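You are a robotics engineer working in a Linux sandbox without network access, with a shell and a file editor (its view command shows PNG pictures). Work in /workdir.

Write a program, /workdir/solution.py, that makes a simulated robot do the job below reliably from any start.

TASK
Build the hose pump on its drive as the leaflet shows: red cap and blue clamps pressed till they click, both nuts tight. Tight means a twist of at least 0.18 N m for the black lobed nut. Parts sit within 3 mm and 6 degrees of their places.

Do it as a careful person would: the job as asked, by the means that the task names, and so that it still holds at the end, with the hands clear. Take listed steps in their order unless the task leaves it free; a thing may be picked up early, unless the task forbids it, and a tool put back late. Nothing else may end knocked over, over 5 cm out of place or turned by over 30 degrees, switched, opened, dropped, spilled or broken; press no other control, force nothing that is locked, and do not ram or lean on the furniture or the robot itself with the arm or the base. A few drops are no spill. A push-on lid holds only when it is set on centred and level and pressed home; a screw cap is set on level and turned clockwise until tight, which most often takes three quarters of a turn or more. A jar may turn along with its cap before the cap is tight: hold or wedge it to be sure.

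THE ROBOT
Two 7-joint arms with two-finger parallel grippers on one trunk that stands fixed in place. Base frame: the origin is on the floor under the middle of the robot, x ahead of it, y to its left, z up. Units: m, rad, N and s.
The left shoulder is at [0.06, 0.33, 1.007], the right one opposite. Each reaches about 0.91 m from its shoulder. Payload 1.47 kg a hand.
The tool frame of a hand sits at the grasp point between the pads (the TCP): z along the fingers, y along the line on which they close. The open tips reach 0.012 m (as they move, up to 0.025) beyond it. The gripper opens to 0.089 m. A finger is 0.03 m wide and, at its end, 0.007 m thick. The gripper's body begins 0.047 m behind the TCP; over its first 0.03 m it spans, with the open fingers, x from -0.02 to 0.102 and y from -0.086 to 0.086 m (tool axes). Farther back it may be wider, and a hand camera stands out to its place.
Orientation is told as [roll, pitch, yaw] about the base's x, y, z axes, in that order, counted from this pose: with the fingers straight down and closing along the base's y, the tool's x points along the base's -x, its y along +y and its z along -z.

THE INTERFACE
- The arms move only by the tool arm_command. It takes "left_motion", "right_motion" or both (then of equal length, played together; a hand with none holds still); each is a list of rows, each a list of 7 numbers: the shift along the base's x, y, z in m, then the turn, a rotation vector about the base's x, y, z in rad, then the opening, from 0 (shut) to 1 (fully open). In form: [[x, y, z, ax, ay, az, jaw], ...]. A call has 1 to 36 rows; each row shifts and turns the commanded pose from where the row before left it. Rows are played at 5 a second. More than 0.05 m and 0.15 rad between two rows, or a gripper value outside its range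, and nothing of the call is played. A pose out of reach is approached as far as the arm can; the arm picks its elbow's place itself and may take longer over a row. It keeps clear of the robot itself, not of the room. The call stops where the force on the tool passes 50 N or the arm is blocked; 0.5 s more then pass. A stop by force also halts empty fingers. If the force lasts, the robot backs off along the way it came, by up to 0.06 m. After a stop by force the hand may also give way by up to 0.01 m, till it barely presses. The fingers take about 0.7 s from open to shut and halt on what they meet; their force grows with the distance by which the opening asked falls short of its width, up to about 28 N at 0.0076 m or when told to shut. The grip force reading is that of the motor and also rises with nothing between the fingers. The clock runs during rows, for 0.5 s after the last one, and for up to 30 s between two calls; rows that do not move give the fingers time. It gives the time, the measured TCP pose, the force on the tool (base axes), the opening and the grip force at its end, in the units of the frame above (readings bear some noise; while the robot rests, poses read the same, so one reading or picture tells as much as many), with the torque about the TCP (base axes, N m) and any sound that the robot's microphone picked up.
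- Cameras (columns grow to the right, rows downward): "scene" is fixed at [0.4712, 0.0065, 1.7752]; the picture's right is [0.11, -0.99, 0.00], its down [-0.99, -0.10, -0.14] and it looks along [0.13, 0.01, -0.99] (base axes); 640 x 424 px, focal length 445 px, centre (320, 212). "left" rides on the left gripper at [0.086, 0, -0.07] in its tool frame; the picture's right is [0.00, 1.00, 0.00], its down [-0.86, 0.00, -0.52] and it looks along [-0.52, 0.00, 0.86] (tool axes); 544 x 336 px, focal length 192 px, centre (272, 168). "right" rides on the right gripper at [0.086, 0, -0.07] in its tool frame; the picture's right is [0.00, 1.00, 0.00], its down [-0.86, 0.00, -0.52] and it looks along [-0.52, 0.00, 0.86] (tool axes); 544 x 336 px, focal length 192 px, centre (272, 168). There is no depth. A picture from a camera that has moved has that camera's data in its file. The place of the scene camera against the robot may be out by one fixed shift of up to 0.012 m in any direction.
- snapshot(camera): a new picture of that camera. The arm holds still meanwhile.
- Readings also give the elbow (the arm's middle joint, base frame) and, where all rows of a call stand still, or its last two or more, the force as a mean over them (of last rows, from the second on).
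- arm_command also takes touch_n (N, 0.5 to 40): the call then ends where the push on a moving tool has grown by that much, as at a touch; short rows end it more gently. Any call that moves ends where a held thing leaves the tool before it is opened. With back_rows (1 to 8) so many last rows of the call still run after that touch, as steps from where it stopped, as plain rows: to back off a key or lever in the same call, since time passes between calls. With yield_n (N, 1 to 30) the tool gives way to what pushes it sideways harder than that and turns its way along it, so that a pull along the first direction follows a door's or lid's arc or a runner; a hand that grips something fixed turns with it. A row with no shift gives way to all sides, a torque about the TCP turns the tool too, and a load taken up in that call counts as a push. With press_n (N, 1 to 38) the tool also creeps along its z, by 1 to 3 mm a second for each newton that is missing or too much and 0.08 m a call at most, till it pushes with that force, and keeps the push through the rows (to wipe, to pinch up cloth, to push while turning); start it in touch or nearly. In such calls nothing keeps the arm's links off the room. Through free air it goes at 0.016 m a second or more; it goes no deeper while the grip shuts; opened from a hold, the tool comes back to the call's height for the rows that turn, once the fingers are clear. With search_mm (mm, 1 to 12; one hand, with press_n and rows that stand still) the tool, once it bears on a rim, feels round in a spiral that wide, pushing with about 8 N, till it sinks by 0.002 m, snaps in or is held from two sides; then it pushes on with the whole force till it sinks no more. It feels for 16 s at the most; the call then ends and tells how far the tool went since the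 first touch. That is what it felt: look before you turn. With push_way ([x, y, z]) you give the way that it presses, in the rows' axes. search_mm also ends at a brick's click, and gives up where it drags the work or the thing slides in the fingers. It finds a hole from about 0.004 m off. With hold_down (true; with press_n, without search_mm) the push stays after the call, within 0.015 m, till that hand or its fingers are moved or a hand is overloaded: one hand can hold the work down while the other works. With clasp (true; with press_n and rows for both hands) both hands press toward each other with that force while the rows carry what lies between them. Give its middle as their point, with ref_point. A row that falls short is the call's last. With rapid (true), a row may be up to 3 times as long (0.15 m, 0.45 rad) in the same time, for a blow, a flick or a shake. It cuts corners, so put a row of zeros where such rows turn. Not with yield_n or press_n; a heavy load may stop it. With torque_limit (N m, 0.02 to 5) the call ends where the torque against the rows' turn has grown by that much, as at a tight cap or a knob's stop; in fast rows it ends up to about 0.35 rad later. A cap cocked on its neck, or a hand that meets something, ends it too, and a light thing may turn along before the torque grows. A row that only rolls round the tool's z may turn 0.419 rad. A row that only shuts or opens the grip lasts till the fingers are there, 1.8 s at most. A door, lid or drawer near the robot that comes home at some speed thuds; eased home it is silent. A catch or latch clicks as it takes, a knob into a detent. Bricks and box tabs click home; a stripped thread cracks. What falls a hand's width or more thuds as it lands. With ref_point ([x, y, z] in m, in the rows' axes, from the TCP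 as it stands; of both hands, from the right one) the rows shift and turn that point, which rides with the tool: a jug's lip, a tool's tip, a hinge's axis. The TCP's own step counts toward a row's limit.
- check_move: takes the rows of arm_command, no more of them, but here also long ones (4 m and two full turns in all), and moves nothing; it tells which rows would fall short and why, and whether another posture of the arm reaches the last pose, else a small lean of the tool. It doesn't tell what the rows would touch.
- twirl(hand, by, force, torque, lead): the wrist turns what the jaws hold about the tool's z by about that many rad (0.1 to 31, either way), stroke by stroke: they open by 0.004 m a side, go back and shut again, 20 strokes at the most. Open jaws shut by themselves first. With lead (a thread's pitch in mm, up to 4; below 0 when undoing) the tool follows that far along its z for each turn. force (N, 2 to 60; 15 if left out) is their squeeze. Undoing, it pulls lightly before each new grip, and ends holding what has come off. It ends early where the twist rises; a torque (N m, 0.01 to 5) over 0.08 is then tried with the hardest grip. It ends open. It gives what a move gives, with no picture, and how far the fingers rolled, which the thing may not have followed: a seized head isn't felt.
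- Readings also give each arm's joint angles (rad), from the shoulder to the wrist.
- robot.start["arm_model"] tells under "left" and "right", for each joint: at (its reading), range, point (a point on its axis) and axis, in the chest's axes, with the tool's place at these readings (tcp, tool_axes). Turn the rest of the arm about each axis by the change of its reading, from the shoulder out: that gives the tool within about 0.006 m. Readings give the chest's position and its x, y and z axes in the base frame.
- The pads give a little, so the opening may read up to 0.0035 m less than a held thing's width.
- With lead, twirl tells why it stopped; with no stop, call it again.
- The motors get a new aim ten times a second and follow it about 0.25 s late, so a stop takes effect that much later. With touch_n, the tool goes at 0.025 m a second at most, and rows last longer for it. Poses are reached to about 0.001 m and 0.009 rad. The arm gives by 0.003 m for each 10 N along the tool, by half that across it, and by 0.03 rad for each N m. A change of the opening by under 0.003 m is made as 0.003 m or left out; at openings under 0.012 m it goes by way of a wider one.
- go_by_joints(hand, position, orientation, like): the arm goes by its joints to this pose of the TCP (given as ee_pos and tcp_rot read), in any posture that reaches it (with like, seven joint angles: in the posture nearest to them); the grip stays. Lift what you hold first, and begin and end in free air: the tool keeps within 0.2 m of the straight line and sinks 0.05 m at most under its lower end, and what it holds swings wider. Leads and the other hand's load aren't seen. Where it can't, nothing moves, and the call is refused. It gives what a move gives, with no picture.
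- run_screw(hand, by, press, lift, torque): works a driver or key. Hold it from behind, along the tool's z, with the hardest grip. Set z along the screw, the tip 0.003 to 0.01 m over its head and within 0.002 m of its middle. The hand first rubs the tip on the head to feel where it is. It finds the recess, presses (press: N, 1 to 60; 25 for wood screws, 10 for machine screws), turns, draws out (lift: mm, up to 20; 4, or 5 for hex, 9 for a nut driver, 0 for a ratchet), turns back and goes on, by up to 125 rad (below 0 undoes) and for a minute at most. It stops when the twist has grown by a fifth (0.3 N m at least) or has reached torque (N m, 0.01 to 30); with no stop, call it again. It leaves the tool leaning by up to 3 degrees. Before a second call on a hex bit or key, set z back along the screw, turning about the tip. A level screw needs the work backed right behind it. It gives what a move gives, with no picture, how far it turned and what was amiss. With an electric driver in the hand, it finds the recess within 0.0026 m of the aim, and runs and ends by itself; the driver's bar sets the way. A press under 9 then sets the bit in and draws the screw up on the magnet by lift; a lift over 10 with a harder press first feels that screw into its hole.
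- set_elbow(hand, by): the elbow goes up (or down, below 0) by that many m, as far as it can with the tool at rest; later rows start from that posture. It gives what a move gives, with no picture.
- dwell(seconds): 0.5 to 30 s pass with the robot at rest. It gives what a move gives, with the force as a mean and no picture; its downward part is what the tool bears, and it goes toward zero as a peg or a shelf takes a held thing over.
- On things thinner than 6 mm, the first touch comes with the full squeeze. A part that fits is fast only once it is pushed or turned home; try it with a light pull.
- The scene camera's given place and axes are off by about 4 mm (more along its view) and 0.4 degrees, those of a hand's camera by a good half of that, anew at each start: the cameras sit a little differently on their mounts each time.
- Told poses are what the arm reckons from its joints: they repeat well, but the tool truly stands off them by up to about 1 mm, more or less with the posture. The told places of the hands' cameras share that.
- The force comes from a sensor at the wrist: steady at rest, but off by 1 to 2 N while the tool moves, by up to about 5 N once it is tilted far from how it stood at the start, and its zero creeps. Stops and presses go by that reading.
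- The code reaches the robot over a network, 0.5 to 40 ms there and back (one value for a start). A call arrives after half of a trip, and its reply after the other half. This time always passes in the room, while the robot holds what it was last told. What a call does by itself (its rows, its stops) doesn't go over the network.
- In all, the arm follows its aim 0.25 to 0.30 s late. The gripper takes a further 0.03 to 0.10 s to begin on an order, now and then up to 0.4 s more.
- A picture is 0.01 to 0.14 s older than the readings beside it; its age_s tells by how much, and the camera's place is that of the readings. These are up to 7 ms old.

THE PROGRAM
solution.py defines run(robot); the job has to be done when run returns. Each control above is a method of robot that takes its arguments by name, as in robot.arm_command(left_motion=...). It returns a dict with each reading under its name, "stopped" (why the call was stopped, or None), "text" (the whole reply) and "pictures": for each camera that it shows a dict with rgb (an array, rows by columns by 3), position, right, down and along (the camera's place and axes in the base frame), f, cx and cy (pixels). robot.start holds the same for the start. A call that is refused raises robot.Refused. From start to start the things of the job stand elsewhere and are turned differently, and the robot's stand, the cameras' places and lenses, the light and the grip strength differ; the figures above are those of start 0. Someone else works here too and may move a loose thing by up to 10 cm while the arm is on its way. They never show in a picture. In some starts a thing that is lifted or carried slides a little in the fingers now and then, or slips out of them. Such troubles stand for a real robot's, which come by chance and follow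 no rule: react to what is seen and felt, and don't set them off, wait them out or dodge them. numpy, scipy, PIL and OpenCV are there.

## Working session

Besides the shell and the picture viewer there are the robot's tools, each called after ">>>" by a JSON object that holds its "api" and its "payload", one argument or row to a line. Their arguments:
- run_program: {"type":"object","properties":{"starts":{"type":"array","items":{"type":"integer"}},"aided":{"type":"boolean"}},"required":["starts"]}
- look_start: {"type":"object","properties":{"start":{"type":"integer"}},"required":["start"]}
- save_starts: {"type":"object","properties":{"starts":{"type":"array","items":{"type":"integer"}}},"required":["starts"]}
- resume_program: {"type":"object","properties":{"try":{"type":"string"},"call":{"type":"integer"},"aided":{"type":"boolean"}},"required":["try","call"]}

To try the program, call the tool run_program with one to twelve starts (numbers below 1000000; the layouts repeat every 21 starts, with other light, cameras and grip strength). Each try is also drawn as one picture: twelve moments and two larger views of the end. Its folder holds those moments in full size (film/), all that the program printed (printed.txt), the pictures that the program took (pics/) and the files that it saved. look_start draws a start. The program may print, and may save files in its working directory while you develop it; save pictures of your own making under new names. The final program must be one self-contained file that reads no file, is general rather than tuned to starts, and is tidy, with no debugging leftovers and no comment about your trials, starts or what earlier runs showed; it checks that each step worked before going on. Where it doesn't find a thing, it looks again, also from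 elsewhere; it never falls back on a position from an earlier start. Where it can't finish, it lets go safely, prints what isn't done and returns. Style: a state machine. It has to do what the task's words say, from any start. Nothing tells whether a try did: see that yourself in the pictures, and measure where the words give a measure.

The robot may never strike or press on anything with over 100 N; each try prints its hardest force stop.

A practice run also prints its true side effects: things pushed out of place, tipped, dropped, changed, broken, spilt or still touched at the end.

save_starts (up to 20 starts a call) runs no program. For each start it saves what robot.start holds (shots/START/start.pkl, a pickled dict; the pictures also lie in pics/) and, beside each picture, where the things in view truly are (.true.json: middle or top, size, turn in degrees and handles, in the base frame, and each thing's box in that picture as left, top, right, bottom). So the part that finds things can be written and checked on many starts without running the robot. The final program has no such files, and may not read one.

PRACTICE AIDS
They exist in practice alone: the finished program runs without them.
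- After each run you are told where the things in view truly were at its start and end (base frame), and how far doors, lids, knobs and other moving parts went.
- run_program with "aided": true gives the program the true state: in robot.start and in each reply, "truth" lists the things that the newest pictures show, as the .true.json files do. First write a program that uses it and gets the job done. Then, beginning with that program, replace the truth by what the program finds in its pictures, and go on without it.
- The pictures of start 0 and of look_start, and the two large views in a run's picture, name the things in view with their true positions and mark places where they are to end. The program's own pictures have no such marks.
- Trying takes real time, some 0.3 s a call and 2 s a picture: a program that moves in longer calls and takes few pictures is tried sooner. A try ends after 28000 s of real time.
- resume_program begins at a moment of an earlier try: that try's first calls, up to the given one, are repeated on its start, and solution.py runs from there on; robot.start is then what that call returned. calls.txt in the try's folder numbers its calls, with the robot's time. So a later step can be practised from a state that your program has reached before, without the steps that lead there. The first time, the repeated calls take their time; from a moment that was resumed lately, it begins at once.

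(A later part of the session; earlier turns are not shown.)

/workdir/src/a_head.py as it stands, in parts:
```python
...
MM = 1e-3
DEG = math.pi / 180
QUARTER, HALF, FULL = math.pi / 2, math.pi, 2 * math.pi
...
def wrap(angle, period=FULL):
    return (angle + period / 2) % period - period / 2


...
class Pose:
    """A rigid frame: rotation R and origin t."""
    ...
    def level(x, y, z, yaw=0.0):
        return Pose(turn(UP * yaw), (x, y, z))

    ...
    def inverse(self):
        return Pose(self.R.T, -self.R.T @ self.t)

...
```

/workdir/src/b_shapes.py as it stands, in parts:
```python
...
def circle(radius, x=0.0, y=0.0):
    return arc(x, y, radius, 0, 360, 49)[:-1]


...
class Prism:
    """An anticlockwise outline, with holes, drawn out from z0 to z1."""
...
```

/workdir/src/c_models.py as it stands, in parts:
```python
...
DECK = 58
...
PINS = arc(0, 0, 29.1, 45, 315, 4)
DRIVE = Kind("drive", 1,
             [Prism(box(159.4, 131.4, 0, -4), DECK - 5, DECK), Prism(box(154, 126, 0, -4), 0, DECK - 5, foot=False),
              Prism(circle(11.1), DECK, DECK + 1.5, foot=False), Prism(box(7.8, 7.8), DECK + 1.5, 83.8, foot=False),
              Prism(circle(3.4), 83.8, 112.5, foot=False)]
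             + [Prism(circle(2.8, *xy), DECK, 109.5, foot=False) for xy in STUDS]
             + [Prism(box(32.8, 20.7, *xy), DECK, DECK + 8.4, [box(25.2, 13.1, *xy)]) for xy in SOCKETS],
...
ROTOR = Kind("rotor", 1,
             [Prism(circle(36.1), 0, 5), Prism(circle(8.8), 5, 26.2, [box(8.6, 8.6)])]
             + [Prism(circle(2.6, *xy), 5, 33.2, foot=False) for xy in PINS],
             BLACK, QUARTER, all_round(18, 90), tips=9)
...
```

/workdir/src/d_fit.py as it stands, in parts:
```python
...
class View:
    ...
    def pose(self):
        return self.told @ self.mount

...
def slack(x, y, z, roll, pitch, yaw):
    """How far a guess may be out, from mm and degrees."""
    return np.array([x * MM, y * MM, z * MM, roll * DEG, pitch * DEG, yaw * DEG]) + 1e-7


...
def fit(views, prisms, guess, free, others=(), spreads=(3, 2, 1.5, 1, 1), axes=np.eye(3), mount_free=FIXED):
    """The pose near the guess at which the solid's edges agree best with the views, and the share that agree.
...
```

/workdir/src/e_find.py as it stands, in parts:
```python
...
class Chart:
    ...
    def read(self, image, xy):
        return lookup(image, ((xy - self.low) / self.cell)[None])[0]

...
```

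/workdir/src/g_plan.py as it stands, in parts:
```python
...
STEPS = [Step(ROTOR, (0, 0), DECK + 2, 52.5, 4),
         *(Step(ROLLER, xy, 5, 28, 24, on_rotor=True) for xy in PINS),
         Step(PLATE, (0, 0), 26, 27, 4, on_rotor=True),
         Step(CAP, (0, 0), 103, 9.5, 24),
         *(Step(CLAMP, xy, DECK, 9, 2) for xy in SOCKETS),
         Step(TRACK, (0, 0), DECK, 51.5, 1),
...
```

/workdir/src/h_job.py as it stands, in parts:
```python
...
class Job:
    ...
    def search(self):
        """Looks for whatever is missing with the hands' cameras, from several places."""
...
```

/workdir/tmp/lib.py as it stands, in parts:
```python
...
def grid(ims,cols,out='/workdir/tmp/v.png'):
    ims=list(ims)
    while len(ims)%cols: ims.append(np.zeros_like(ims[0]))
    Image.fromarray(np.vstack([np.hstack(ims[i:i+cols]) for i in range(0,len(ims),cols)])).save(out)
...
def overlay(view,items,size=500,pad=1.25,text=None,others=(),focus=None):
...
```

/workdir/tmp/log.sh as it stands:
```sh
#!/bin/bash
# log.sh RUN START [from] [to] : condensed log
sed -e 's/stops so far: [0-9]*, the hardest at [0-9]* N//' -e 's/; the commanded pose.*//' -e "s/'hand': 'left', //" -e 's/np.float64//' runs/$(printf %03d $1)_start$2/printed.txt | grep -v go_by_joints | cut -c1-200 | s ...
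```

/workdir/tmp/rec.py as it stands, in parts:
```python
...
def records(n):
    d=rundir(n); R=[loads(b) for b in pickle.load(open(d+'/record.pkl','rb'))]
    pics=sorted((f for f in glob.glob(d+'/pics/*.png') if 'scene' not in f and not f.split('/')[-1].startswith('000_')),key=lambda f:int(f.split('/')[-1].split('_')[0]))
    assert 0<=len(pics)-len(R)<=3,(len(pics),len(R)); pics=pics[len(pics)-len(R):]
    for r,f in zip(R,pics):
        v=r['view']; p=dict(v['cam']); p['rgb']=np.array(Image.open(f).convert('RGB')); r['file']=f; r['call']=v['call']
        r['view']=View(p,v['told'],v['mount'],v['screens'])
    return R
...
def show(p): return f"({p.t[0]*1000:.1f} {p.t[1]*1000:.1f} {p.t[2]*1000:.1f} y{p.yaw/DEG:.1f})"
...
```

```bash
cd /workdir; tmp/log.sh 20 1 | grep -v "^#.* \(grasp\|insert\|leave\)" | grep -v "observe missing" | head -135 | tail -112
```

```text
      mount [[-1.09 -1.06 -1.02] [-0.1   0.03  0.03]]
   [54] 113s r 10 {'touch_n': 6} p=[669.4 -54.9 769.1] F=[-0.2 -0.4  0.2] Tz=0.01 w=36.1 
#18 call 56 t=116 set_down 
   [57] 118s r 15 {} p=[666.1 -54.4 915.5] F=[-0.2 -0.2  0.1] Tz=0.00 w=0.0 stopped in row 6 (right hand): the held thing left the tool
Setback: the part slipped out of the fingers.
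#19 call 57 t=118 recover 
#20 call 58 t=119 survey 
#21 call 61 t=127 measure_drive 
#22 call 65 t=139 take_stock 
      observe new roller(642.3 -60.5 740.0 y0.1)0.69 missing []
#23 call 65 t=139 search 
#25 call 65 t=139 approach roller (642.3 -60.5 740.0 y0.1) left tilt 0 twist 4 -> seat
      refine (641.6 -59.2 741.1 y0.2) 0.79 TRUE[ 0.4  0.2 -0.7] tilt 180
   [71] 154s l 10 {'touch_n': 6} p=[641.9 -58.9 770.7] F=[ 0.  -0.1 -0.4] Tz=0.00 w=35.7 
#27 call 73 t=157 align 
      hold [-0.6   0.01  0.  ] free [[ 0.62  0.03 -0.61] [-0.11  1.89  0.32]]0.65 TRUE[-0.2  0.3  1.3] tilt 180
      hold [ 0.02 -0.16  0.  ] free [[ 0.97 -0.06 -0.45] [0.07 1.66 0.25]]0.66 TRUE[ 0.4 -0.2  0.9] tilt 180
      hold [-0.04  0.01  0.  ] free [[ 0.61 -0.01 -0.18] [0.25 1.57 0.19]]0.66 TRUE[0.7 0.1 0.1] tilt 180
   [83] 172s l 22 {'touch_n': 5} p=[648.  109.4 835.7] F=[-0.2 -0.5  0.3] Tz=0.00 w=19.6 TOUCH 22
      off seat [[ 0.59 -0.68  0.8 ] [-0.22 -0.15  0.14]]
      seated [[ 1.18 -0.11  1.92] [-0.03 -0.09  0.08]] 0.50 height 0.8 TRUE[ 1.1 -0.4  0.4] tilt 180
#31 call 86 t=175 approach roller (777.1 68.6 740.0 y6.1) left tilt 20 twist 26 -> (610.0 -60.0 740.0 y-30.0)
      refine (774.4 68.5 740.9 y6.9) 0.77 TRUE[ 0.6 -0.5 -0.5] tilt 0
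   [93] 188s l 10 {'touch_n': 6} p=[771.4  68.  775.5] F=[-0.2 -0.5 -0.1] Tz=0.03 w=35.7 
Setback: the fingers missed the roller.
#33 call 95 t=191 recover 
#34 call 96 t=193 survey 
#35 call 99 t=204 measure_drive 
#36 call 103 t=215 take_stock 
      observe lost roller(774.4 68.5 740.9 y6.9) new roller(800.4 10.5 740.0 y0.2)0.71 missing []
#37 call 103 t=215 search 
#39 call 103 t=215 approach roller (800.4 10.5 740.0 y0.2) left tilt 30 twist 9 -> (610.0 -60.0 740.0 y15.0)
      refine (797.9 11.1 740.9 y-0.3) 0.76 TRUE[ 1.1 -0.1 -0.5] tilt 0
   [110] 231s l 10 {'touch_n': 6} p=[792.8  11.9 775.4] F=[ 0.  -0.5  0.2] Tz=0.04 w=35.7 
#41 call 112 t=235 set_down 
   [113] 239s l 29 {} p=[605.4 -61.5 922.3] F=[ 0.1 -0.7  0. ] Tz=0.02 w=0.0 heard: thud, thud | stopped in row 20 (left hand): the held thing left the tool
Setback: the part slipped out of the fingers.
#42 call 113 t=239 recover 
#43 call 114 t=240 survey 
#44 call 117 t=250 measure_drive 
#45 call 121 t=261 take_stock 
#46 call 121 t=261 search 
#48 call 147 t=314 approach roller (581.3 -309.6 740.0 y-7.1) right tilt 0 twist 6 -> (550.0 -140.0 740.0 y15.0)
      refine (581.0 -310.7 739.5 y-4.1) 0.80 TRUE[ 0.  -0.3  0.8] tilt 0
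   [153] 327s r 10 {'touch_n': 6} p=[ 581.1 -311.1  769.7] F=[-0.3  0.   0. ] Tz=0.01 w=35.7 
#50 call 155 t=330 set_down 
      hold [-0.9   0.21 -0.  ] free [[-0.07  0.11 -0.62] [ 0.37  0.7  -0.13]]0.57 TRUE[ 0.1 -0.1 -0.8] tilt 0
   [159] 340s r 20 {'touch_n': 3} p=[ 551.1 -139.1  769.4] F=[-0.3 -0.1  0.5] Tz=0.01 w=20.0 TOUCH 20
#52 call 161 t=343 approach roller (550.4 -139.8 740.0 y15.0) left tilt 0 twist -1 -> seat
      refine (551.0 -139.2 741.7 y13.7) 0.80 TRUE[-0.   0.2 -1.4] tilt 0
   [169] 364s l 11 {'touch_n': 6} p=[ 551.1 -138.2  771.1] F=[0.1 0.  0.1] Tz=0.01 w=35.2 
#54 call 171 t=367 align 
      drive (628.2 87.3 741.0 y-175.1) 0.75 moved [[ 1.57 -5.61  1.05] [0.02 0.1  1.37]] TRUE[-0.1 -0.1 -1.2] tilt 0
      hold [-0.85  0.25 -0.  ] free [[-0.81  0.23 -0.09] [ 0.58  0.13 -0.03]]0.63 TRUE[ 0.2 -0.6  1.4] tilt 0
      hold [-0.04  0.17  0.  ] free [[-0.37  0.03  0.29] [ 0.44 -0.13  0.04]]0.64 TRUE[0.8 0.4 0.6] tilt 0
      hold [-0.02 -0.02  0.  ] free [[-0.06 -0.25  0.1 ] [ 0.67  0.15 -0.1 ]]0.63 TRUE[ 0.7 -0.5  1. ] tilt 0
   [181] 382s l 21 {'touch_n': 5} p=[607.2 106.7 861.7] F=[ 0.2  0.1 -0.3] Tz=0.01 w=20.0 TOUCH 10
      off seat [[-0.38  0.04 26.76] [ 0.25 -0.   -0.05]]
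   [182] 385s l 5 {'press_n': 12, 'search_mm': 3} p=[606.  106.7 834.9] F=[ 0.4 -0.2  0.7] Tz=0.02 w=20.0 the left tool went since the first touch: [-0.0013, -0.0001, -0.0271] | stopped in row 5 (left
      off seat [[-1.58  0.04 -0.04] [-0.04 -0.81 -0.05]]
      seated [[-0.49 -0.44  0.96] [ 0.24 -0.22  0.02]] 0.55 height -0.1 TRUE[-0.  -0.6 -0.2] tilt 0
#58 call 185 t=388 approach roller (776.0 -196.7 740.0 y1.7) right tilt 10 twist -9 -> (610.0 -70.0 740.0 y30.0)
      refine (774.9 -199.1 740.0 y3.0) 0.80 TRUE[0.1 0.1 0.4] tilt 0
   [194] 411s r 10 {'touch_n': 6} p=[ 773.9 -199.8  771.9] F=[-0.1  0.   0. ] Tz=0.00 w=36.1 
#60 call 196 t=414 set_down 
      hold [-0.22  0.1  -0.  ] free [[ 0.04  0.1  -0.28] [-0.05 -0.11 -0.15]]0.61 TRUE[-0.1 -0.5  0.1] tilt 0
   [200] 426s r 20 {'touch_n': 3} p=[609.6 -70.5 771.8] F=[-0.3  0.2  0.7] Tz=-0.01 w=20.0 TOUCH 20
#62 call 202 t=429 approach roller (610.3 -70.3 740.0 y30.0) left tilt 0 twist 6 -> seat
      refine (610.4 -69.6 741.3 y28.9) 0.79 TRUE[ 0.6 -0.4 -0.9] tilt 0
   [209] 448s l 10 {'touch_n': 6} p=[610.8 -69.  770.8] F=[ 0.3 -0.2 -0.1] Tz=0.02 w=36.1 
#64 call 211 t=451 align 
      hold [-0.28  0.16  0.  ] free [[-0.74  0.    0.58] [0.09 0.34 0.06]]0.51 TRUE[0.4 0.6 1.1] tilt 0
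      hold [ 0.06 -0.1   0.  ] free [[-0.49 -0.09  0.58] [-0.08  0.2  -0.05]]0.49 TRUE[ 1.1 -0.3  1.2] tilt 1
      hold [-0.04 -0.    0.  ] free [[-0.72 -0.04  0.84] [ 0.05  0.79 -0.03]]0.46 TRUE[0.  0.1 0.8] tilt 0
   [221] 466s l 21 {'touch_n': 5} p=[610.6  65.1 836.1] F=[0.1 0.1 1.1] Tz=0.02 w=19.1 TOUCH 21
      off seat [[ 0.56 -0.42  1.35] [-0.21  0.01 -0.12]]
      seated [[ 0.25 -0.45  0.79] [ 0.06 -0.13  0.27]] 0.44 height 1.3 TRUE[ 0.3 -0.3  0.3] tilt 0
Setback: no way is found to fetch the roller.
#68 call 224 t=469 recover 
#69 call 225 t=470 survey 
#70 call 228 t=477 measure_drive 
#71 call 232 t=488 take_stock 
#72 call 232 t=488 search 
Setback: no way is found to fetch the roller.
#74 call 258 t=539 recover 
#75 call 259 t=542 survey 
#76 call 262 t=550 measure_drive 
#77 call 266 t=560 take_stock 
#78 call 266 t=560 search 
Setback: no way is found to fetch the roller.
#80 call 292 t=611 recover 
#81 call 293 t=614 survey 
#82 call 296 t=622 measure_drive 
#83 call 300 t=633 take_stock 
#84 call 300 t=633 search 
Setback: no way is found to fetch the roller.
#86 call 326 t=683 recover 
#87 call 327 t=686 survey 
#88 call 330 t=694 measure_drive 
#89 call 334 t=704 take_stock 
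#90 call 334 t=704 search 
Setback: no way is found to fetch the roller.
#92 call 360 t=755 recover 
#93 call 361 t=758 survey 
#94 call 364 t=765 measure_drive 
#95 call 368 t=776 take_stock 
#96 call 368 t=776 search 
Setback: no way is found to fetch the roller.
#98 call 394 t=827 recover 
#99 call 395 t=830 survey 
#100 call 398 t=837 measure_drive 
#101 call 402 t=848 take_stock 
```

```bash
cd /workdir; tmp/log.sh 20 4 | grep -n "Setback\|observe\|approach\|heard\|seated\|thud" | head -70; echo;  tmp/log.sh 20 2 | grep "Setback\|observe\|heard\|seated\|off seat\|mount"
```

```text
7:#5 call 9 t=24 approach drive (714.9 149.1 738.9 y-83.8) left tilt 0 twist 22 -> (684.9 159.1 738.9 y-83.8)
13:#10 call 23 t=57 approach rotor (537.7 84.0 740.0 y16.0) left tilt 0 twist 43 -> seat
24:      seated [[ 0.54 -0.23  0.54] [ 0.14  0.18 -0.04]] 0.57 height 0.5 TRUE[-0.5 -0.9  0.4] tilt 0
26:#16 call 44 t=91 approach roller (527.0 202.3 740.0 y-0.3) left tilt 0 twist -45 -> seat
37:      seated [[0.82 0.33 1.77] [-0.07  0.08 -0.19]] 0.50 height 0.4 TRUE[-0.3 -0.   1.7] tilt 0
39:#22 call 65 t=121 approach roller (582.6 1.0 740.0 y0.4) left tilt 0 twist 3 -> seat
52:      seated [[ 0.47 -0.61  2.6 ] [0.16 0.2  0.3 ]] 0.38 height -0.7 TRUE[ 0.3 -0.4  1.8] tilt 0
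54:Setback: the roller did not go into its seat.
63:#35 call 102 t=192 approach roller (581.5 -1.6 740.0 y-0.5) left tilt 0 twist 2 -> seat
74:      seated [[ 0.78 -0.32  2.45] [0.1  0.35 0.  ]] 0.39 height 1.0 TRUE[-0.2  0.4  1.6] tilt 0
76:Setback: the roller did not go into its seat.
85:#48 call 138 t=265 approach roller (579.4 -1.1 740.1 y-0.2) left tilt 0 twist 2 -> seat
98:      seated [[-0.71 -1.17  1.63] [ 0.14  0.01 -0.04]] 0.33 height -0.4 TRUE[-1.4 -1.1  1.7] tilt 0
100:#54 call 160 t=308 approach roller (836.4 265.2 740.0 y2.4) left tilt 20 twist 7 -> (560.0 300.0 740.0 y-60.0)
107:#58 call 175 t=339 approach roller (560.5 299.5 740.0 y-60.0) left tilt 0 twist 3 -> seat
118:      seated [[0.62 0.24 1.94] [-0.22  0.03 -0.1 ]] 0.42 height 1.2 TRUE[0.4 0.4 1.9] tilt 0
120:#64 call 196 t=371 approach roller (666.0 -335.4 740.0 y-0.8) right tilt 0 twist -0 -> (530.0 -50.0 740.0 y30.0)
128:#68 call 213 t=407 approach roller (530.5 -50.3 740.0 y30.0) left tilt 0 twist -6 -> seat
129:      observe lost roller(530.5 -50.3 740.0 y30.0) new roller(494.0 -120.0 740.0 y1.8)0.84 missing []
130:#70 call 219 t=424 approach roller (494.0 -120.0 740.0 y1.8) left tilt 0 twist 3 -> seat
142:      seated [[ 0.66 -0.36  2.3 ] [ 0.1  -0.14  0.34]] 0.50 height 1.3 TRUE[ 0.9 -0.8  3.2] tilt 0
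144:#76 call 240 t=459 approach plate (562.7 462.8 740.0 y0.4) left tilt 0 twist -14 -> seat
159:      seated [[0.55 0.26 2.92] [ 0.1  -0.26 -0.51]] 0.53 height 2.9 TRUE[-0.1 -0.   2.9] tilt 0
161:Setback: the plate did not go into its seat.
170:#89 call 278 t=532 approach plate (560.4 461.9 740.5 y-0.7) left tilt 0 twist -15 -> seat
181:      seated [[ 0.06 -0.01  2.05] [-0.06 -0.11  0.09]] 0.59 height 2.1 TRUE[-1.2  0.1  1.4] tilt 0
183:#95 call 299 t=568 approach cap (708.6 30.9 740.0 y-3.8) left tilt 0 twist -84 -> seat
196:   [323] 603s l 15 {'press_n': 22, 'yield_n': 4} p=[683.9 160.2 881.7] F=[-2.3  1.4 22.3] Tz=-0.01 w=0.0 heard: snap
198:#102 call 324 t=605 approach clamp (550.3 -142.6 740.0 y94.7) left tilt 60 twist 50 -> (515.2 -137.0 756.3 y-60.0)
205:#106 call 340 t=640 approach clamp (514.9 -137.2 756.3 y-60.0) left tilt 0 twist -14 -> seat
218:   [365] 683s l 15 {'press_n': 22, 'yield_n': 4} p=[632.6 124.4 856. ] F=[-1.6  1.  22.2] Tz=-0.01 w=0.0 heard: snap
220:#113 call 366 t=685 approach clamp (582.3 -216.2 740.0 y10.3) left tilt 60 twist -34 -> (525.2 -167.0 756.3 y-60.0)
227:#117 call 382 t=719 approach clamp (525.6 -167.1 756.3 y-60.0) left tilt 0 twist -13 -> seat
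242:   [408] 764s l 15 {'press_n': 22, 'yield_n': 4} p=[625.3 184.5 856.2] F=[-3.3  1.  22.4] Tz=0.01 w=0.0 heard: snap
244:#124 call 409 t=766 approach track (689.3 361.3 740.0 y92.5) left tilt 0 twist -5 -> seat
255:      seated [[-0.04 -0.54  1.43] [-0.35  0.06 -0.12]] 0.64 height 2.3 TRUE[ 2.3 -0.   1.4] tilt 0
257:Setback: no way is found to fetch the cover.
264:Setback: no way is found to fetch the cover.
271:Setback: no way is found to fetch the cover.
278:Setback: no way is found to fetch the cover.
285:Setback: no way is found to fetch the cover.
292:Setback: no way is found to fetch the cover.
299:Setback: no way is found to fetch the cover.
306:Setback: no way is found to fetch the cover.
313:Setback: no way is found to fetch the cover.
320:Setback: no way is found to fetch the cover.
327:Setback: no way is found to fetch the cover.
334:Setback: no way is found to fetch the cover.
341:Setback: no way is found to fetch the cover.
348:Setback: no way is found to fetch the cover.
355:Setback: no way is found to fetch the cover.

      mount [[-1.49 -0.29 -0.94] [0.18 0.25 0.19]]
      off seat [[-0.05 -0.33  0.02] [-0.08 -0.34 -0.09]]
      seated [[ 0.09 -0.27 -0.07] [-0.08  0.11  0.14]] 0.54 height 0.0 TRUE[-0.2 -0.  -0.7] tilt 0
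      off seat [[ 0.69 -0.5   0.62] [0.08 0.32 0.42]]
      seated [[ 0.84 -0.13  1.84] [ 0.1  -0.05  0.14]] 0.41 height 0.6 TRUE[ 0.7 -0.4  0.5] tilt 0
      off seat [[-0.08  0.56 25.9 ] [-0.02 -0.06  0.05]]
      off seat [[-2.78 -0.44  0.1 ] [-0.17 -0.58 -0.46]]
      seated [[-1.25 -1.5   1.56] [ 0.05 -0.18 -0.05]] 0.64 height 0.0 TRUE[-1.7 -1.4  0.4] tilt 0
Setback: the roller did not go into its seat.
      off seat [[-0.31 -0.23  1.3 ] [ 0.61 -0.17 -0.49]]
      seated [[-0.01 -0.21  1.42] [-0.13 -0.12  0.04]] 0.67 height 1.3 TRUE[ 0.4 -0.2  0.6] tilt 0
      observe lost roller(556.3 -56.3 740.0 y4.6) new roller(586.0 22.7 740.0 y-4.9)0.64 missing []
      off seat [[-0.1   0.74  1.31] [-0.18 -0.04  0.06]]
      seated [[-0.23  0.41  0.87] [-0.05 -0.11 -0.04]] 0.46 height 1.2 TRUE[0.7 0.9 0.6] tilt 0
      off seat [[-0.07  0.26  0.82] [-0.4   0.03  0.16]]
      seated [[ 0.62 -0.34  1.78] [-0.04 -0.05  0.36]] 0.43 height 0.8 TRUE[0.9 0.2 0.4] tilt 0
      off seat [[-0.53  0.23  1.51] [0.04 0.05 0.16]]
      seated [[-0.12 -0.33  2.06] [-0.3  -0.03  0.78]] 0.58 height 1.5 TRUE[0.7 0.2 0.8] tilt 0
      off seat [[0.08 0.17 7.62] [ 0.31  0.28 -0.09]]
   [223] 404s l 5 {'press_n': 12, 'search_mm': 3} p=[643.9 177.8 871.2] F=[0.4 0.1 0.1] Tz=0.04 w=16.5 the left tool went since the first touch: [-0.001, 0.0002, -0.0011] | heard: snap | stopped in ro
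      off seat [[-1.02  0.07  0.32] [-0.19 -1.6   0.2 ]]
      mount [[ 1.14 -1.74 -2.35] [-0.16  0.06  0.01]]
      off seat [[0.83 0.38 1.67] [-0.13  0.22  0.04]]
   [270] 500s l 15 {'press_n': 22, 'yield_n': 4} p=[701.6 206.7 855.5] F=[-4.   1.1 22.1] Tz=0.03 w=0.0 heard: snap
      off seat [[0.56 0.51 6.35] [-0.1  -0.12 -0.28]]
      off seat [[-0.54  0.71  1.65] [-0.67 -2.34  0.42]]
   [326] 609s l 15 {'press_n': 22, 'yield_n': 4} p=[701.9 146.4 855.5] F=[-3.2  1.8 22.2] Tz=0.03 w=0.0 heard: snap
      off seat [[0.31 0.45 0.93] [-0.1   0.13  0.28]]
      seated [[0.29 0.25 1.07] [-0.1   0.03  0.32]] 0.70 height 0.9 TRUE[-0.4  0.9  0.5] tilt 0
      off seat [[ 0.08 -0.15  1.88] [ 0.16 -0.36  0.01]]
      seated [[ 0.48 -0.12  1.15] [ 0.29 -0.65 -0.33]] 0.62 height 1.9 TRUE[ 0.6  0.9 -0.2] tilt 0
      off seat [[-0.25 -0.17  7.65] [-0.09 -0.06  0.18]]
      seated [[1.01 0.22 2.76] [ 0.13 -0.15  5.62]] 0.43 height 4.2 TRUE[-0.  -0.1  0.4] tilt 0
      seated [[0.9  0.15 2.67] [ 0.11 -0.17  5.15]] 0.42 height 4.2 TRUE[-0.  -0.1  0.4] tilt 0
      seated [[0.55 0.14 2.36] [ 0.06 -0.16  6.52]] 0.46 height 4.2 TRUE[-0.  -0.1  0.4] tilt 0
      off seat [[-0.15 -0.2   8.22] [ 0.18  0.13 -0.28]]
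      seated [[-0.2  -0.31  1.85] [  0.17  -0.17 -10.09]] 0.59 height 3.4 TRUE[-0.5 -0.8  0.7] tilt 0
```

```bash
cd /workdir; tmp/log.sh 20 1 1 30; cat > tmp/t7.py <<'EOF'
exec(open('/workdir/tmp/rec.py').read())
R=records((20,1))
for r in R:
    if 115<r['call']<180:
        th=r['things']; d=[t for t in th if t.kind is DRIVE][0]; v=r['view']
        p,s=fit([v],*d.solid,slack(10,10,1,0,0,4),[t.solid for t in th if t is not d],(10,6,4,3,2,1.5,1))
        print(r['call'],r['state'],r['arm'],show(r['tool']),show(p),round(s,2))
EOF
python tmp/t7.py
```

```text
#0 call 0 t=0 survey 
#1 call 3 t=8 measure_drive 
      mount [[-0.03  1.55  1.38] [0.33 0.07 0.03]]
      drive (658.1 74.4 740.5 y-174.6) 0.73 moved [[-7.02 -5.03  0.45] [ 0.02 -0.01 -0.14]] TRUE[ 0.1 -0.1 -0.7] tilt 0
#2 call 9 t=24 take_stock 
#3 call 9 t=24 search 
#5 call 9 t=24 approach drive (658.1 74.4 740.5 y-174.6) left tilt 0 twist 29 -> (628.1 84.4 740.5 y-174.6)
#6 call 13 t=40 grasp 
   [15] 44s l 11 {'touch_n': 6} p=[658.7  74.4 828.8] F=[ 0.1 -0.4 -0.3] Tz=0.01 w=23.9 
#7 call 16 t=45 drag 
#8 call 19 t=52 measure_drive 
      drive (628.2 87.6 740.7 y-175.0) 0.76 moved [[-0.88  3.53 -0.14] [-0.07  0.09 -0.41]] TRUE[-0.1 -0.4 -0.9] tilt 0
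#10 call 23 t=57 approach rotor (670.1 262.5 740.0 y-0.7) left tilt 0 twist 6 -> seat
      refine (670.2 261.0 740.3 y-0.5) 0.69 TRUE[-0.1 -0.  -0.9] tilt 0
#11 call 27 t=63 grasp 
   [29] 67s l 10 {'touch_n': 6} p=[669.5 261.1 774.5] F=[ 0.3 -0.4  0.1] Tz=0.00 w=34.5 
#12 call 31 t=70 align 
      hold [-0.19  0.02 -0.2 ] free [[ 0.27  0.02 -0.4 ] [ 0.27 -0.64  0.2 ]]0.49 TRUE[-0.6  0.3  0.1] tilt 0
      hold [ 0.32 -0.01 -0.07] free [[ 0.35 -0.01 -0.08] [ 0.44 -0.1   0.22]]0.50 TRUE[-0.4  0.3  0.4] tilt 0
      hold [ 0.06 -0.02 -0.04] free [[ 0.08 -0.01 -0.05] [ 0.05 -0.    0.01]]0.51 TRUE[-0.7 -0.1  0.7] tilt 0
#13 call 40 t=81 insert 
   [41] 88s l 31 {'touch_n': 5} p=[627.7  87.5 834.8] F=[-1.3  0.2  3. ] Tz=0.01 w=17.9 
      off seat [[ 0.4  -0.22 -0.01] [-0.2  -0.05  0.04]]
      seated [[ 0.33 -0.32 -0.1 ] [ 0.24  0.18 -0.19]] 0.55 height -0.0 TRUE[-0.3 -0.7 -1.4] tilt 0
#14 call 43 t=89 leave 
#16 call 44 t=92 approach roller (669.9 -56.5 740.0 y1.8) right tilt 0 twist -7 -> (610.0 -60.0 740.0 y15.0)
      refine (669.2 -55.3 739.9 y2.2) 0.79 TRUE[-0.2  0.3  0.5] tilt 0
      mount [[-1.09 -1.06 -1.02] [-0.1   0.03  0.03]]
#17 call 52 t=109 grasp 
   [54] 113s r 10 {'touch_n': 6} p=[669.4 -54.9 769.1] F=[-0.2 -0.4  0.2] Tz=0.01 w=36.1 
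119 measure_drive left (626.9 87.1 915.3 y66.7) (628.0 87.7 740.5 y-175.1) 0.8
121 measure_drive left (626.8 87.0 915.6 y-23.4) (628.3 87.5 741.2 y-175.1) 0.75
123 search left (580.1 30.0 959.4 y-119.6) (628.0 87.5 740.1 y-175.0) 0.62
125 search left (580.1 29.8 959.6 y60.2) (628.4 88.3 739.8 y-175.1) 0.76
127 search left (580.4 30.4 959.5 y-29.9) (628.2 87.9 740.3 y-175.0) 0.7
129 search left (659.8 329.0 960.0 y-89.8) (628.3 87.9 740.0 y-175.1) 0.0
131 search left (659.9 329.1 959.9 y90.1) (628.3 86.8 740.1 y-175.4) 0.62
133 search left (660.2 329.3 959.8 y-0.0) (628.3 85.7 740.2 y-175.2) 0.64
137 search right (623.7 -124.8 959.6 y-70.0) (629.4 86.3 741.7 y-175.0) 0.65
139 search right (623.6 -124.8 959.5 y109.8) (633.7 94.8 740.0 y178.7) 0.39
141 search right (623.8 -125.3 959.4 y20.0) (628.5 89.4 740.2 y-175.2) 0.71
143 search right (658.6 -380.9 959.5 y-95.0) (627.3 85.7 741.0 y-175.2) 0.74
145 search right (658.1 -381.3 959.4 y84.9) (628.6 89.3 740.0 y-175.2) 0.0
147 search right (657.7 -381.1 959.5 y-5.0) (626.6 93.0 740.0 y-176.4) 0.75
149 approach right (582.1 -308.9 819.8 y-82.0) (626.7 92.9 740.0 y-176.5) 0.0
151 approach right (582.0 -309.4 820.2 y7.9) (626.7 92.9 740.0 y-176.5) 0.0
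157 set_down right (550.1 -140.1 809.7 y30.1) (625.0 91.9 740.0 y-176.6) 0.84
165 approach left (550.0 -140.3 819.3 y44.9) (626.7 92.9 740.0 y-176.5) 0.0
167 approach left (549.6 -140.9 819.4 y-45.1) (628.7 84.5 742.2 y-177.2) 0.56
173 align left (605.3 112.1 889.6 y31.7) (628.4 87.3 741.0 y-175.1) 0.77
175 align left (605.0 112.4 890.1 y-58.2) (628.3 87.1 741.2 y-175.1) 0.71
177 align left (607.3 106.8 867.3 y-56.6) (628.5 87.2 741.3 y-175.1) 0.7
179 align left (607.8 106.4 867.7 y-56.6) (628.5 87.3 741.4 y-175.1) 0.69
```

```bash
cd /workdir; cat > tmp/t8.py <<'EOF'
exec(open('/workdir/tmp/rec.py').read())
def rotor_with(n): return ROTOR.prisms+[Prism(circle(9.75,*xy),5,24.3,[circle(3.3,*xy)]) for xy in PINS[:n]]
ims=[]
for s in (0,1,2,4):
    R=records((20,s))
    groups=[];prev=None
    for r in R:
        if r['state']=='align' and r['step'].on_rotor:
            if prev!='align': groups.append([])
            groups[-1].append(r)
        prev=r['state']
    for g in groups:
        th=g[-1]['things']; d=[t for t in th if t.kind is DRIVE][0]; rot=[t for t in th if t.kind is ROTOR][0]
        n=STEPS.index(g[0]['step'])-1
        out=[]
        for k in (2,len(g)):
            views=[r['view'] for r in g[:k]]
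            for prisms,others in ((rotor_with(n),[d.solid]),(ROTOR.prisms,[d.solid]+[(rotor_with(n)[6:],None)])):
                res=[]
                for a in (-6,-3,0,3,6):
                    guess=d.pose@Pose.level(0,0,(DECK+2)*MM,(d.pose.inverse()@rot.pose).yaw*0+round((d.pose.inverse()@rot.pose).yaw/QUARTER)*QUARTER+a*DEG)
                    p,sup=fit(views,prisms,guess,slack(.5,.5,.3,0,0,4),[(a_,guess if b_ is None else b_) for a_,b_ in others],(2,1.5,1,1,1))
                    res.append((sup,wrap((d.pose.inverse()@p).yaw,QUARTER)/DEG))
                out.append(' '.join(f'{y:.1f}' for _,y in res)+f' >{max(res)[1]:.1f}/{max(res)[0]:.2f}')
        print(s,g[0]['call'],n,f'used {wrap((d.pose.inverse()@rot.pose).yaw,QUARTER)/DEG:.1f} |',' | '.join(out))
        if (s,n) in ((0,3),(2,1)) and len(ims)<8:
            for r in g[:2]+g[-1:]: ims.append(overlay(r['view'],[(rotor_with(n),rot.pose)],size=400,others=[d.solid]))
grid(ims,3)
EOF
python tmp/t8.py
```

```text
0 54 0 used -0.2 | -0.5 -0.1 -0.0 0.1 0.4 >0.4/0.68 | -0.5 -0.1 -0.0 0.1 0.4 >0.4/0.68 | -0.8 -0.3 -0.2 -0.1 0.4 >-0.1/0.67 | -0.8 -0.3 -0.2 -0.1 0.4 >-0.1/0.67
0 75 1 used -1.6 | -1.6 -1.5 -1.5 -1.5 7.3 >-1.5/0.59 | -1.8 -1.8 -1.7 -1.6 8.3 >-1.8/0.61 | -1.6 -1.5 -1.5 -1.3 8.0 >-1.5/0.55 | -1.9 -1.7 -1.6 -1.3 8.3 >-1.6/0.59
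0 116 2 used 0.1 | 0.0 0.3 0.3 0.4 0.5 >0.4/0.61 | -1.2 0.1 0.2 0.5 1.5 >0.5/0.59 | 0.0 0.3 0.3 0.3 0.5 >0.3/0.63 | -0.8 -0.0 0.0 0.1 1.9 >0.0/0.64
0 155 3 used -0.6 | -0.1 0.0 0.0 0.1 0.2 >0.1/0.63 | -1.7 -0.6 -0.6 -0.4 4.3 >-0.6/0.62 | -0.3 0.1 0.1 0.2 0.5 >0.1/0.64 | -1.2 -0.7 -0.6 -0.2 3.6 >-0.2/0.63
0 191 3 used 4.4 | -6.7 1.3 4.8 4.9 5.1 >5.1/0.63 | -5.6 -4.2 4.0 4.3 4.6 >4.3/0.61 | -5.3 -0.3 4.7 4.8 4.9 >4.9/0.64 | -4.9 -4.3 4.2 4.4 4.5 >4.4/0.61
0 212 4 used 4.3 | -7.0 -0.6 4.4 4.4 4.4 >4.4/0.56 | -6.1 -6.0 4.4 4.4 4.5 >4.4/0.66 | -7.2 -0.3 4.3 4.5 4.5 >4.5/0.57 | -6.6 -6.3 4.0 4.0 4.0 >4.0/0.67
1 75 0 used -0.3 | -0.4 -0.3 -0.3 -0.2 1.0 >-0.2/0.70 | -0.4 -0.3 -0.3 -0.2 1.0 >-0.2/0.70 | -0.5 -0.4 -0.4 -0.3 2.3 >-0.4/0.70 | -0.5 -0.4 -0.4 -0.3 2.3 >-0.4/0.70
1 173 1 used -1.9 | -1.9 -1.7 -1.6 -1.5 6.9 >-1.7/0.69 | -2.5 -2.2 -2.0 -1.7 7.9 >-2.2/0.72 | -1.7 -1.6 -1.5 -1.2 7.2 >-1.6/0.67 | -2.0 -1.9 -1.7 -1.3 7.9 >-1.9/0.70
1 213 2 used -0.6 | -0.4 -0.2 -0.0 0.1 0.9 >-0.0/0.67 | -4.9 -0.6 -0.5 -0.3 2.0 >-0.5/0.70 | -0.7 -0.2 -0.0 0.3 1.5 >-0.0/0.63 | -5.5 -0.7 -0.7 -0.2 2.9 >-0.7/0.67
2 68 0 used -0.0 | -0.4 -0.1 -0.1 -0.0 0.4 >-0.0/0.69 | -0.4 -0.1 -0.1 -0.0 0.4 >-0.0/0.69 | -0.7 0.0 0.1 0.1 2.3 >0.1/0.69 | -0.7 0.0 0.1 0.1 2.3 >0.1/0.69
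2 90 1 used -1.5 | -1.7 -1.6 -1.5 -1.4 6.4 >-1.4/0.70 | -1.8 -1.5 -1.5 -1.3 6.7 >-1.3/0.71 | -1.6 -1.4 -1.3 -1.2 5.9 >-1.3/0.70 | -1.9 -1.5 -1.4 -1.1 5.9 >-1.4/0.72
2 126 1 used 2.8 | -6.1 2.3 2.6 2.7 2.8 >2.7/0.70 | -6.7 1.8 2.6 2.8 2.9 >2.8/0.72 | -5.2 1.9 2.8 2.9 2.9 >2.9/0.70 | -7.1 1.0 2.7 2.9 2.9 >2.9/0.72
2 151 2 used 2.3 | -5.7 2.3 2.6 2.7 2.8 >2.7/0.66 | -6.9 1.0 2.4 2.6 2.8 >2.8/0.67 | -5.8 2.2 2.6 2.7 2.9 >2.7/0.63 | -6.9 -0.3 2.2 2.4 2.8 >2.4/0.64
2 172 3 used 1.8 | -4.6 2.2 2.4 2.4 2.5 >2.4/0.64 | -5.6 1.1 1.6 2.1 2.9 >2.1/0.66 | -5.1 2.1 2.2 2.4 2.6 >2.4/0.64 | -5.6 1.1 1.5 1.7 3.8 >1.7/0.65
2 193 4 used 2.8 | -8.2 2.5 2.6 2.6 2.7 >2.6/0.62 | -8.4 2.4 2.5 2.6 3.1 >2.6/0.68 | -7.3 2.6 2.7 2.8 2.9 >2.8/0.63 | -7.9 2.6 2.8 2.8 2.8 >2.8/0.70
4 54 0 used -0.5 | -0.8 -0.5 -0.5 -0.4 0.9 >-0.5/0.72 | -0.8 -0.5 -0.5 -0.4 0.9 >-0.5/0.72 | -1.0 -0.5 -0.5 -0.2 4.4 >-0.5/0.72 | -1.0 -0.5 -0.5 -0.2 4.4 >-0.5/0.72
4 75 1 used -0.7 | -1.1 -0.9 -0.9 -0.8 2.5 >-0.8/0.72 | -1.1 -0.7 -0.6 -0.6 7.6 >-0.6/0.73 | -1.2 -0.6 -0.6 -0.5 4.4 >-0.6/0.71 | -1.6 -1.1 -0.7 -0.4 7.6 >-0.7/0.71
4 112 1 used -1.3 | -1.5 -1.4 -1.3 -1.1 6.4 >-1.4/0.71 | -1.7 -1.5 -1.4 -1.2 7.8 >-1.2/0.73 | -1.2 -1.0 -0.9 -0.8 5.5 >-1.0/0.69 | -2.0 -1.6 -1.2 -1.0 7.5 >-1.2/0.71
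4 148 1 used -2.7 | -2.8 -2.8 -2.7 -2.0 7.2 >-2.8/0.70 | -3.2 -2.9 -2.7 -2.0 6.8 >-2.7/0.71 | -2.4 -2.3 -2.2 -1.8 6.4 >-2.2/0.69 | -3.1 -2.6 -2.3 -2.0 6.5 >-2.3/0.71
4 185 2 used -0.6 | -0.7 -0.4 -0.2 0.0 0.6 >-0.4/0.66 | -1.7 -0.7 -0.6 -0.2 4.6 >-0.6/0.69 | -1.1 -0.4 -0.1 0.4 1.6 >-0.4/0.60 | -2.9 -0.8 -0.7 0.3 7.9 >-0.7/0.65
4 229 3 used -0.2 | -0.0 0.1 0.2 0.2 0.3 >0.2/0.66 | -5.0 -0.2 -0.2 -0.1 0.9 >-0.1/0.68 | -0.2 0.0 0.1 0.1 0.4 >0.1/0.69 | -4.1 -0.4 -0.3 -0.3 1.8 >-0.3/0.71
4 250 4 used 0.5 | -5.4 0.1 0.1 0.2 0.7 >0.2/0.57 | -7.7 -0.0 0.6 0.9 1.8 >0.6/0.63 | -5.8 -0.1 -0.0 0.1 1.2 >0.1/0.53 | -8.5 -0.4 0.1 0.5 1.7 >0.1/0.60
4 288 4 used -1.7 | -2.0 -0.7 -0.6 -0.5 0.8 >-0.5/0.54 | -7.9 -1.3 -0.7 0.2 7.4 >-0.7/0.59 | -2.0 -1.1 -0.9 -0.6 4.6 >-0.6/0.51 | -2.4 -1.9 -1.6 0.0 8.2 >-1.6/0.58
```

View /workdir/tmp/v.png

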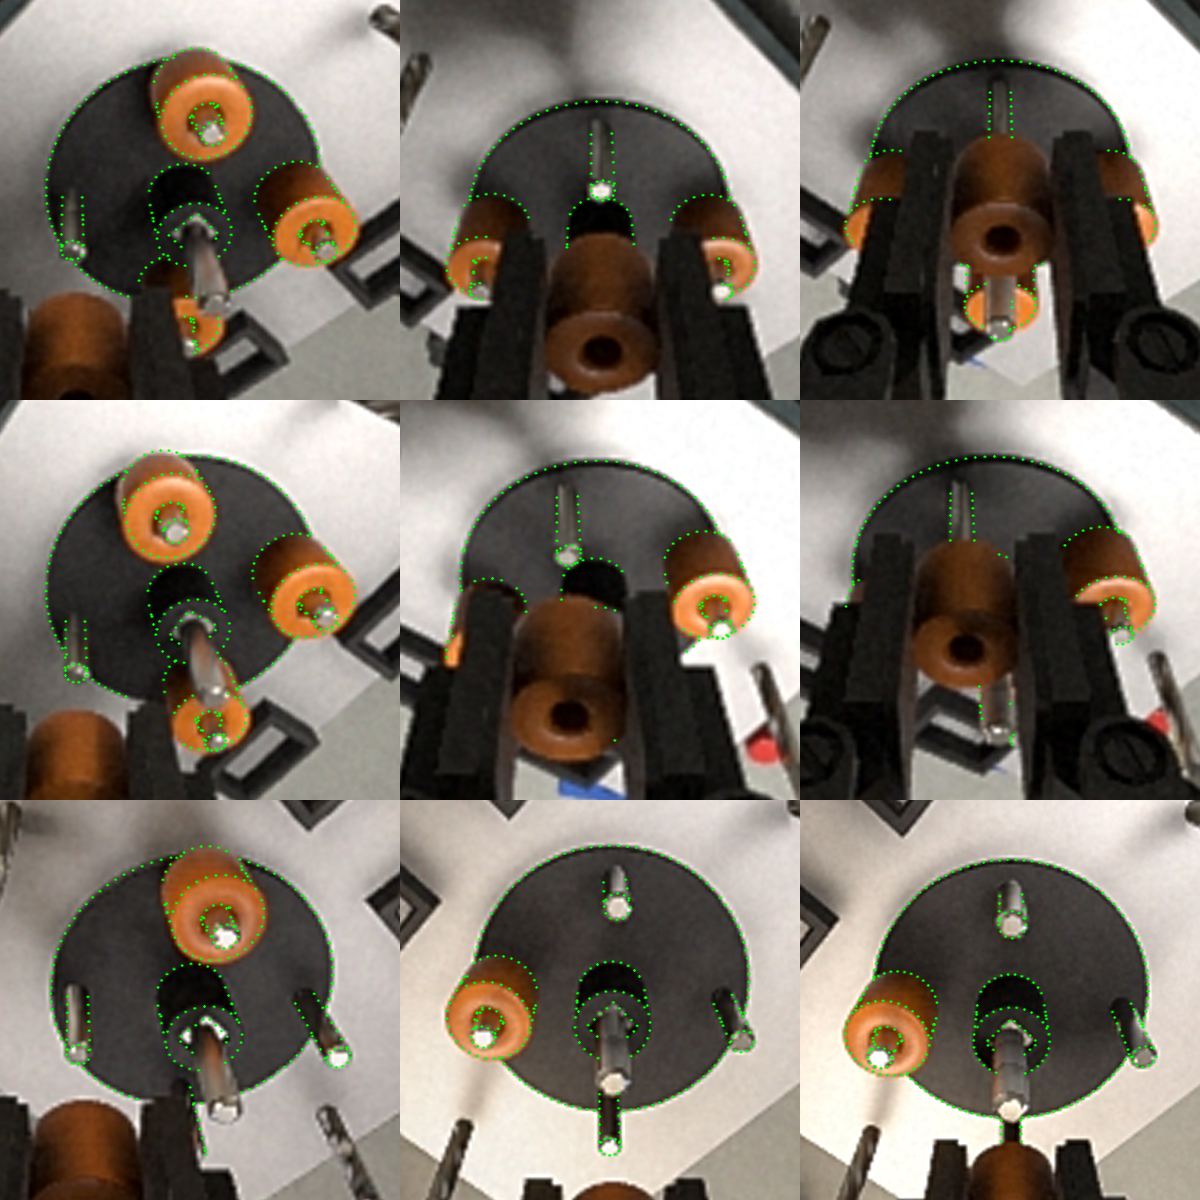

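```bash
cd /workdir; cat > tmp/t9.py <<'EOF'
import re,sys,glob,numpy as np
np.set_printoptions(precision=2,suppress=True)
num=lambda s:np.array([float(x) for x in re.findall(r'-?\d+\.?\d*',s)])
rows={}
for f in sorted(sum((glob.glob(f'/workdir/runs/{int(a):03d}_*/printed.txt') for a in sys.argv[1:]),[])):
    kind=None;H=[];al=False
    for l in open(f):
        m=re.search(r'approach (\w+)',l)
        if m: kind=m[1];H=[];al=False
        if ' align' in l: al=True;H=[]
        m=re.search(r'hold (\[.*?\]) free \[(\[.*?\]).*?TRUE(\[.*?\])',l)
        if m and al: H.append([num(x) for x in m.groups()])
        m=re.search(r'off seat \[(\[.*?\])',l)
        if m and al and H:
            corr=np.cumsum([h[0] for h in H],0); pre=np.mean([h[2]+(corr[i-1] if i else 0) for i,h in enumerate(H)],0)
            rows.setdefault(kind,[]).append(np.r_[pre,corr[-1],num(m[1])]); al=False
for k,r in rows.items():
    r=np.array(r); print(k,len(r),'pre-err',r[:,:3].mean(0),r[:,:3].std(0),'corr',r[:,3:6].mean(0),r[:,3:6].std(0),'post sd',(r[:,:3]-r[:,3:6]).std(0))
    for x in r:
        if x[8]>4 and k!='nut': print('    miss',x)
EOF
python tmp/t9.py 20
```

```text
rotor 4 pre-err [-0.23  0.17 -0.54] [0.28 0.12 0.69] corr [ 0.24  0.12 -0.38] [0.2  0.1  0.25] post sd [0.41 0.19 0.63]
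roller 19 pre-err [ 0.06  0.09 -0.27] [0.28 0.27 0.9 ] corr [-0.47  0.15  0.  ] [0.32 0.12 0.  ] post sd [0.34 0.26 0.9 ]
    miss [-0.02 -0.2  -0.67 -0.68  0.04  0.    0.38  0.12 26.48]
    miss [-0.01 -0.01  1.   -0.91  0.4   0.   -0.38  0.04 26.76]
    miss [-0.03  0.05  0.03 -1.01  0.21 -0.   -0.08  0.56 25.9 ]
    miss [ 0.21  0.26 -2.1  -0.62  0.18 -0.    0.21  0.48 26.78]
    miss [ 0.31  0.68 -0.87 -0.31  0.19  0.   -0.16  0.41 26.63]
plate 4 pre-err [ 0.02  0.09 -0.48] [0.22 0.3  0.81] corr [ 0.46  0.16 -0.72] [0.63 0.07 0.64] post sd [0.79 0.34 0.39]
cap 3 pre-err [ 0.16  0.12 -1.16] [0.24 0.24 0.75] corr [-0.6   0.12  0.  ] [0.09 0.08 0.  ] post sd [0.2  0.31 0.75]
    miss [ 0.49  0.04 -0.17 -0.52  0.09  0.    0.08  0.17  7.62]
clamp 6 pre-err [0.1  0.09 0.03] [0.32 0.39 0.6 ] corr [-0.26 -0.2   0.  ] [0.37 0.35 0.  ] post sd [0.49 0.11 0.6 ]
    miss [ 0.31  0.25 -0.5   0.05  0.    0.    0.3  -0.47  7.17]
    miss [ 0.14 -0.52  0.37 -0.67 -0.63 -0.    0.56  0.51  6.35]
    miss [-0.05  0.63 -0.83 -0.59  0.38  0.    0.2   0.27  7.19]
track 3 pre-err [-1.09 -0.09  0.26] [0.88 0.26 0.49] corr [-0.34  0.12  0.28] [0.29 0.03 0.84] post sd [1.1  0.25 0.36]
cover 2 pre-err [ 0.09 -0.09 -0.2 ] [0.49 0.02 0.6 ] corr [-0.    0.07 -0.36] [0.15 0.06 0.29] post sd [0.34 0.09 0.9 ]
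nut 3 pre-err [ 0.34 -0.06  0.27] [0.33 0.27 0.86] corr [0.06 0.12 0.  ] [0.17 0.12 0.  ] post sd [0.5  0.37 0.86]
```

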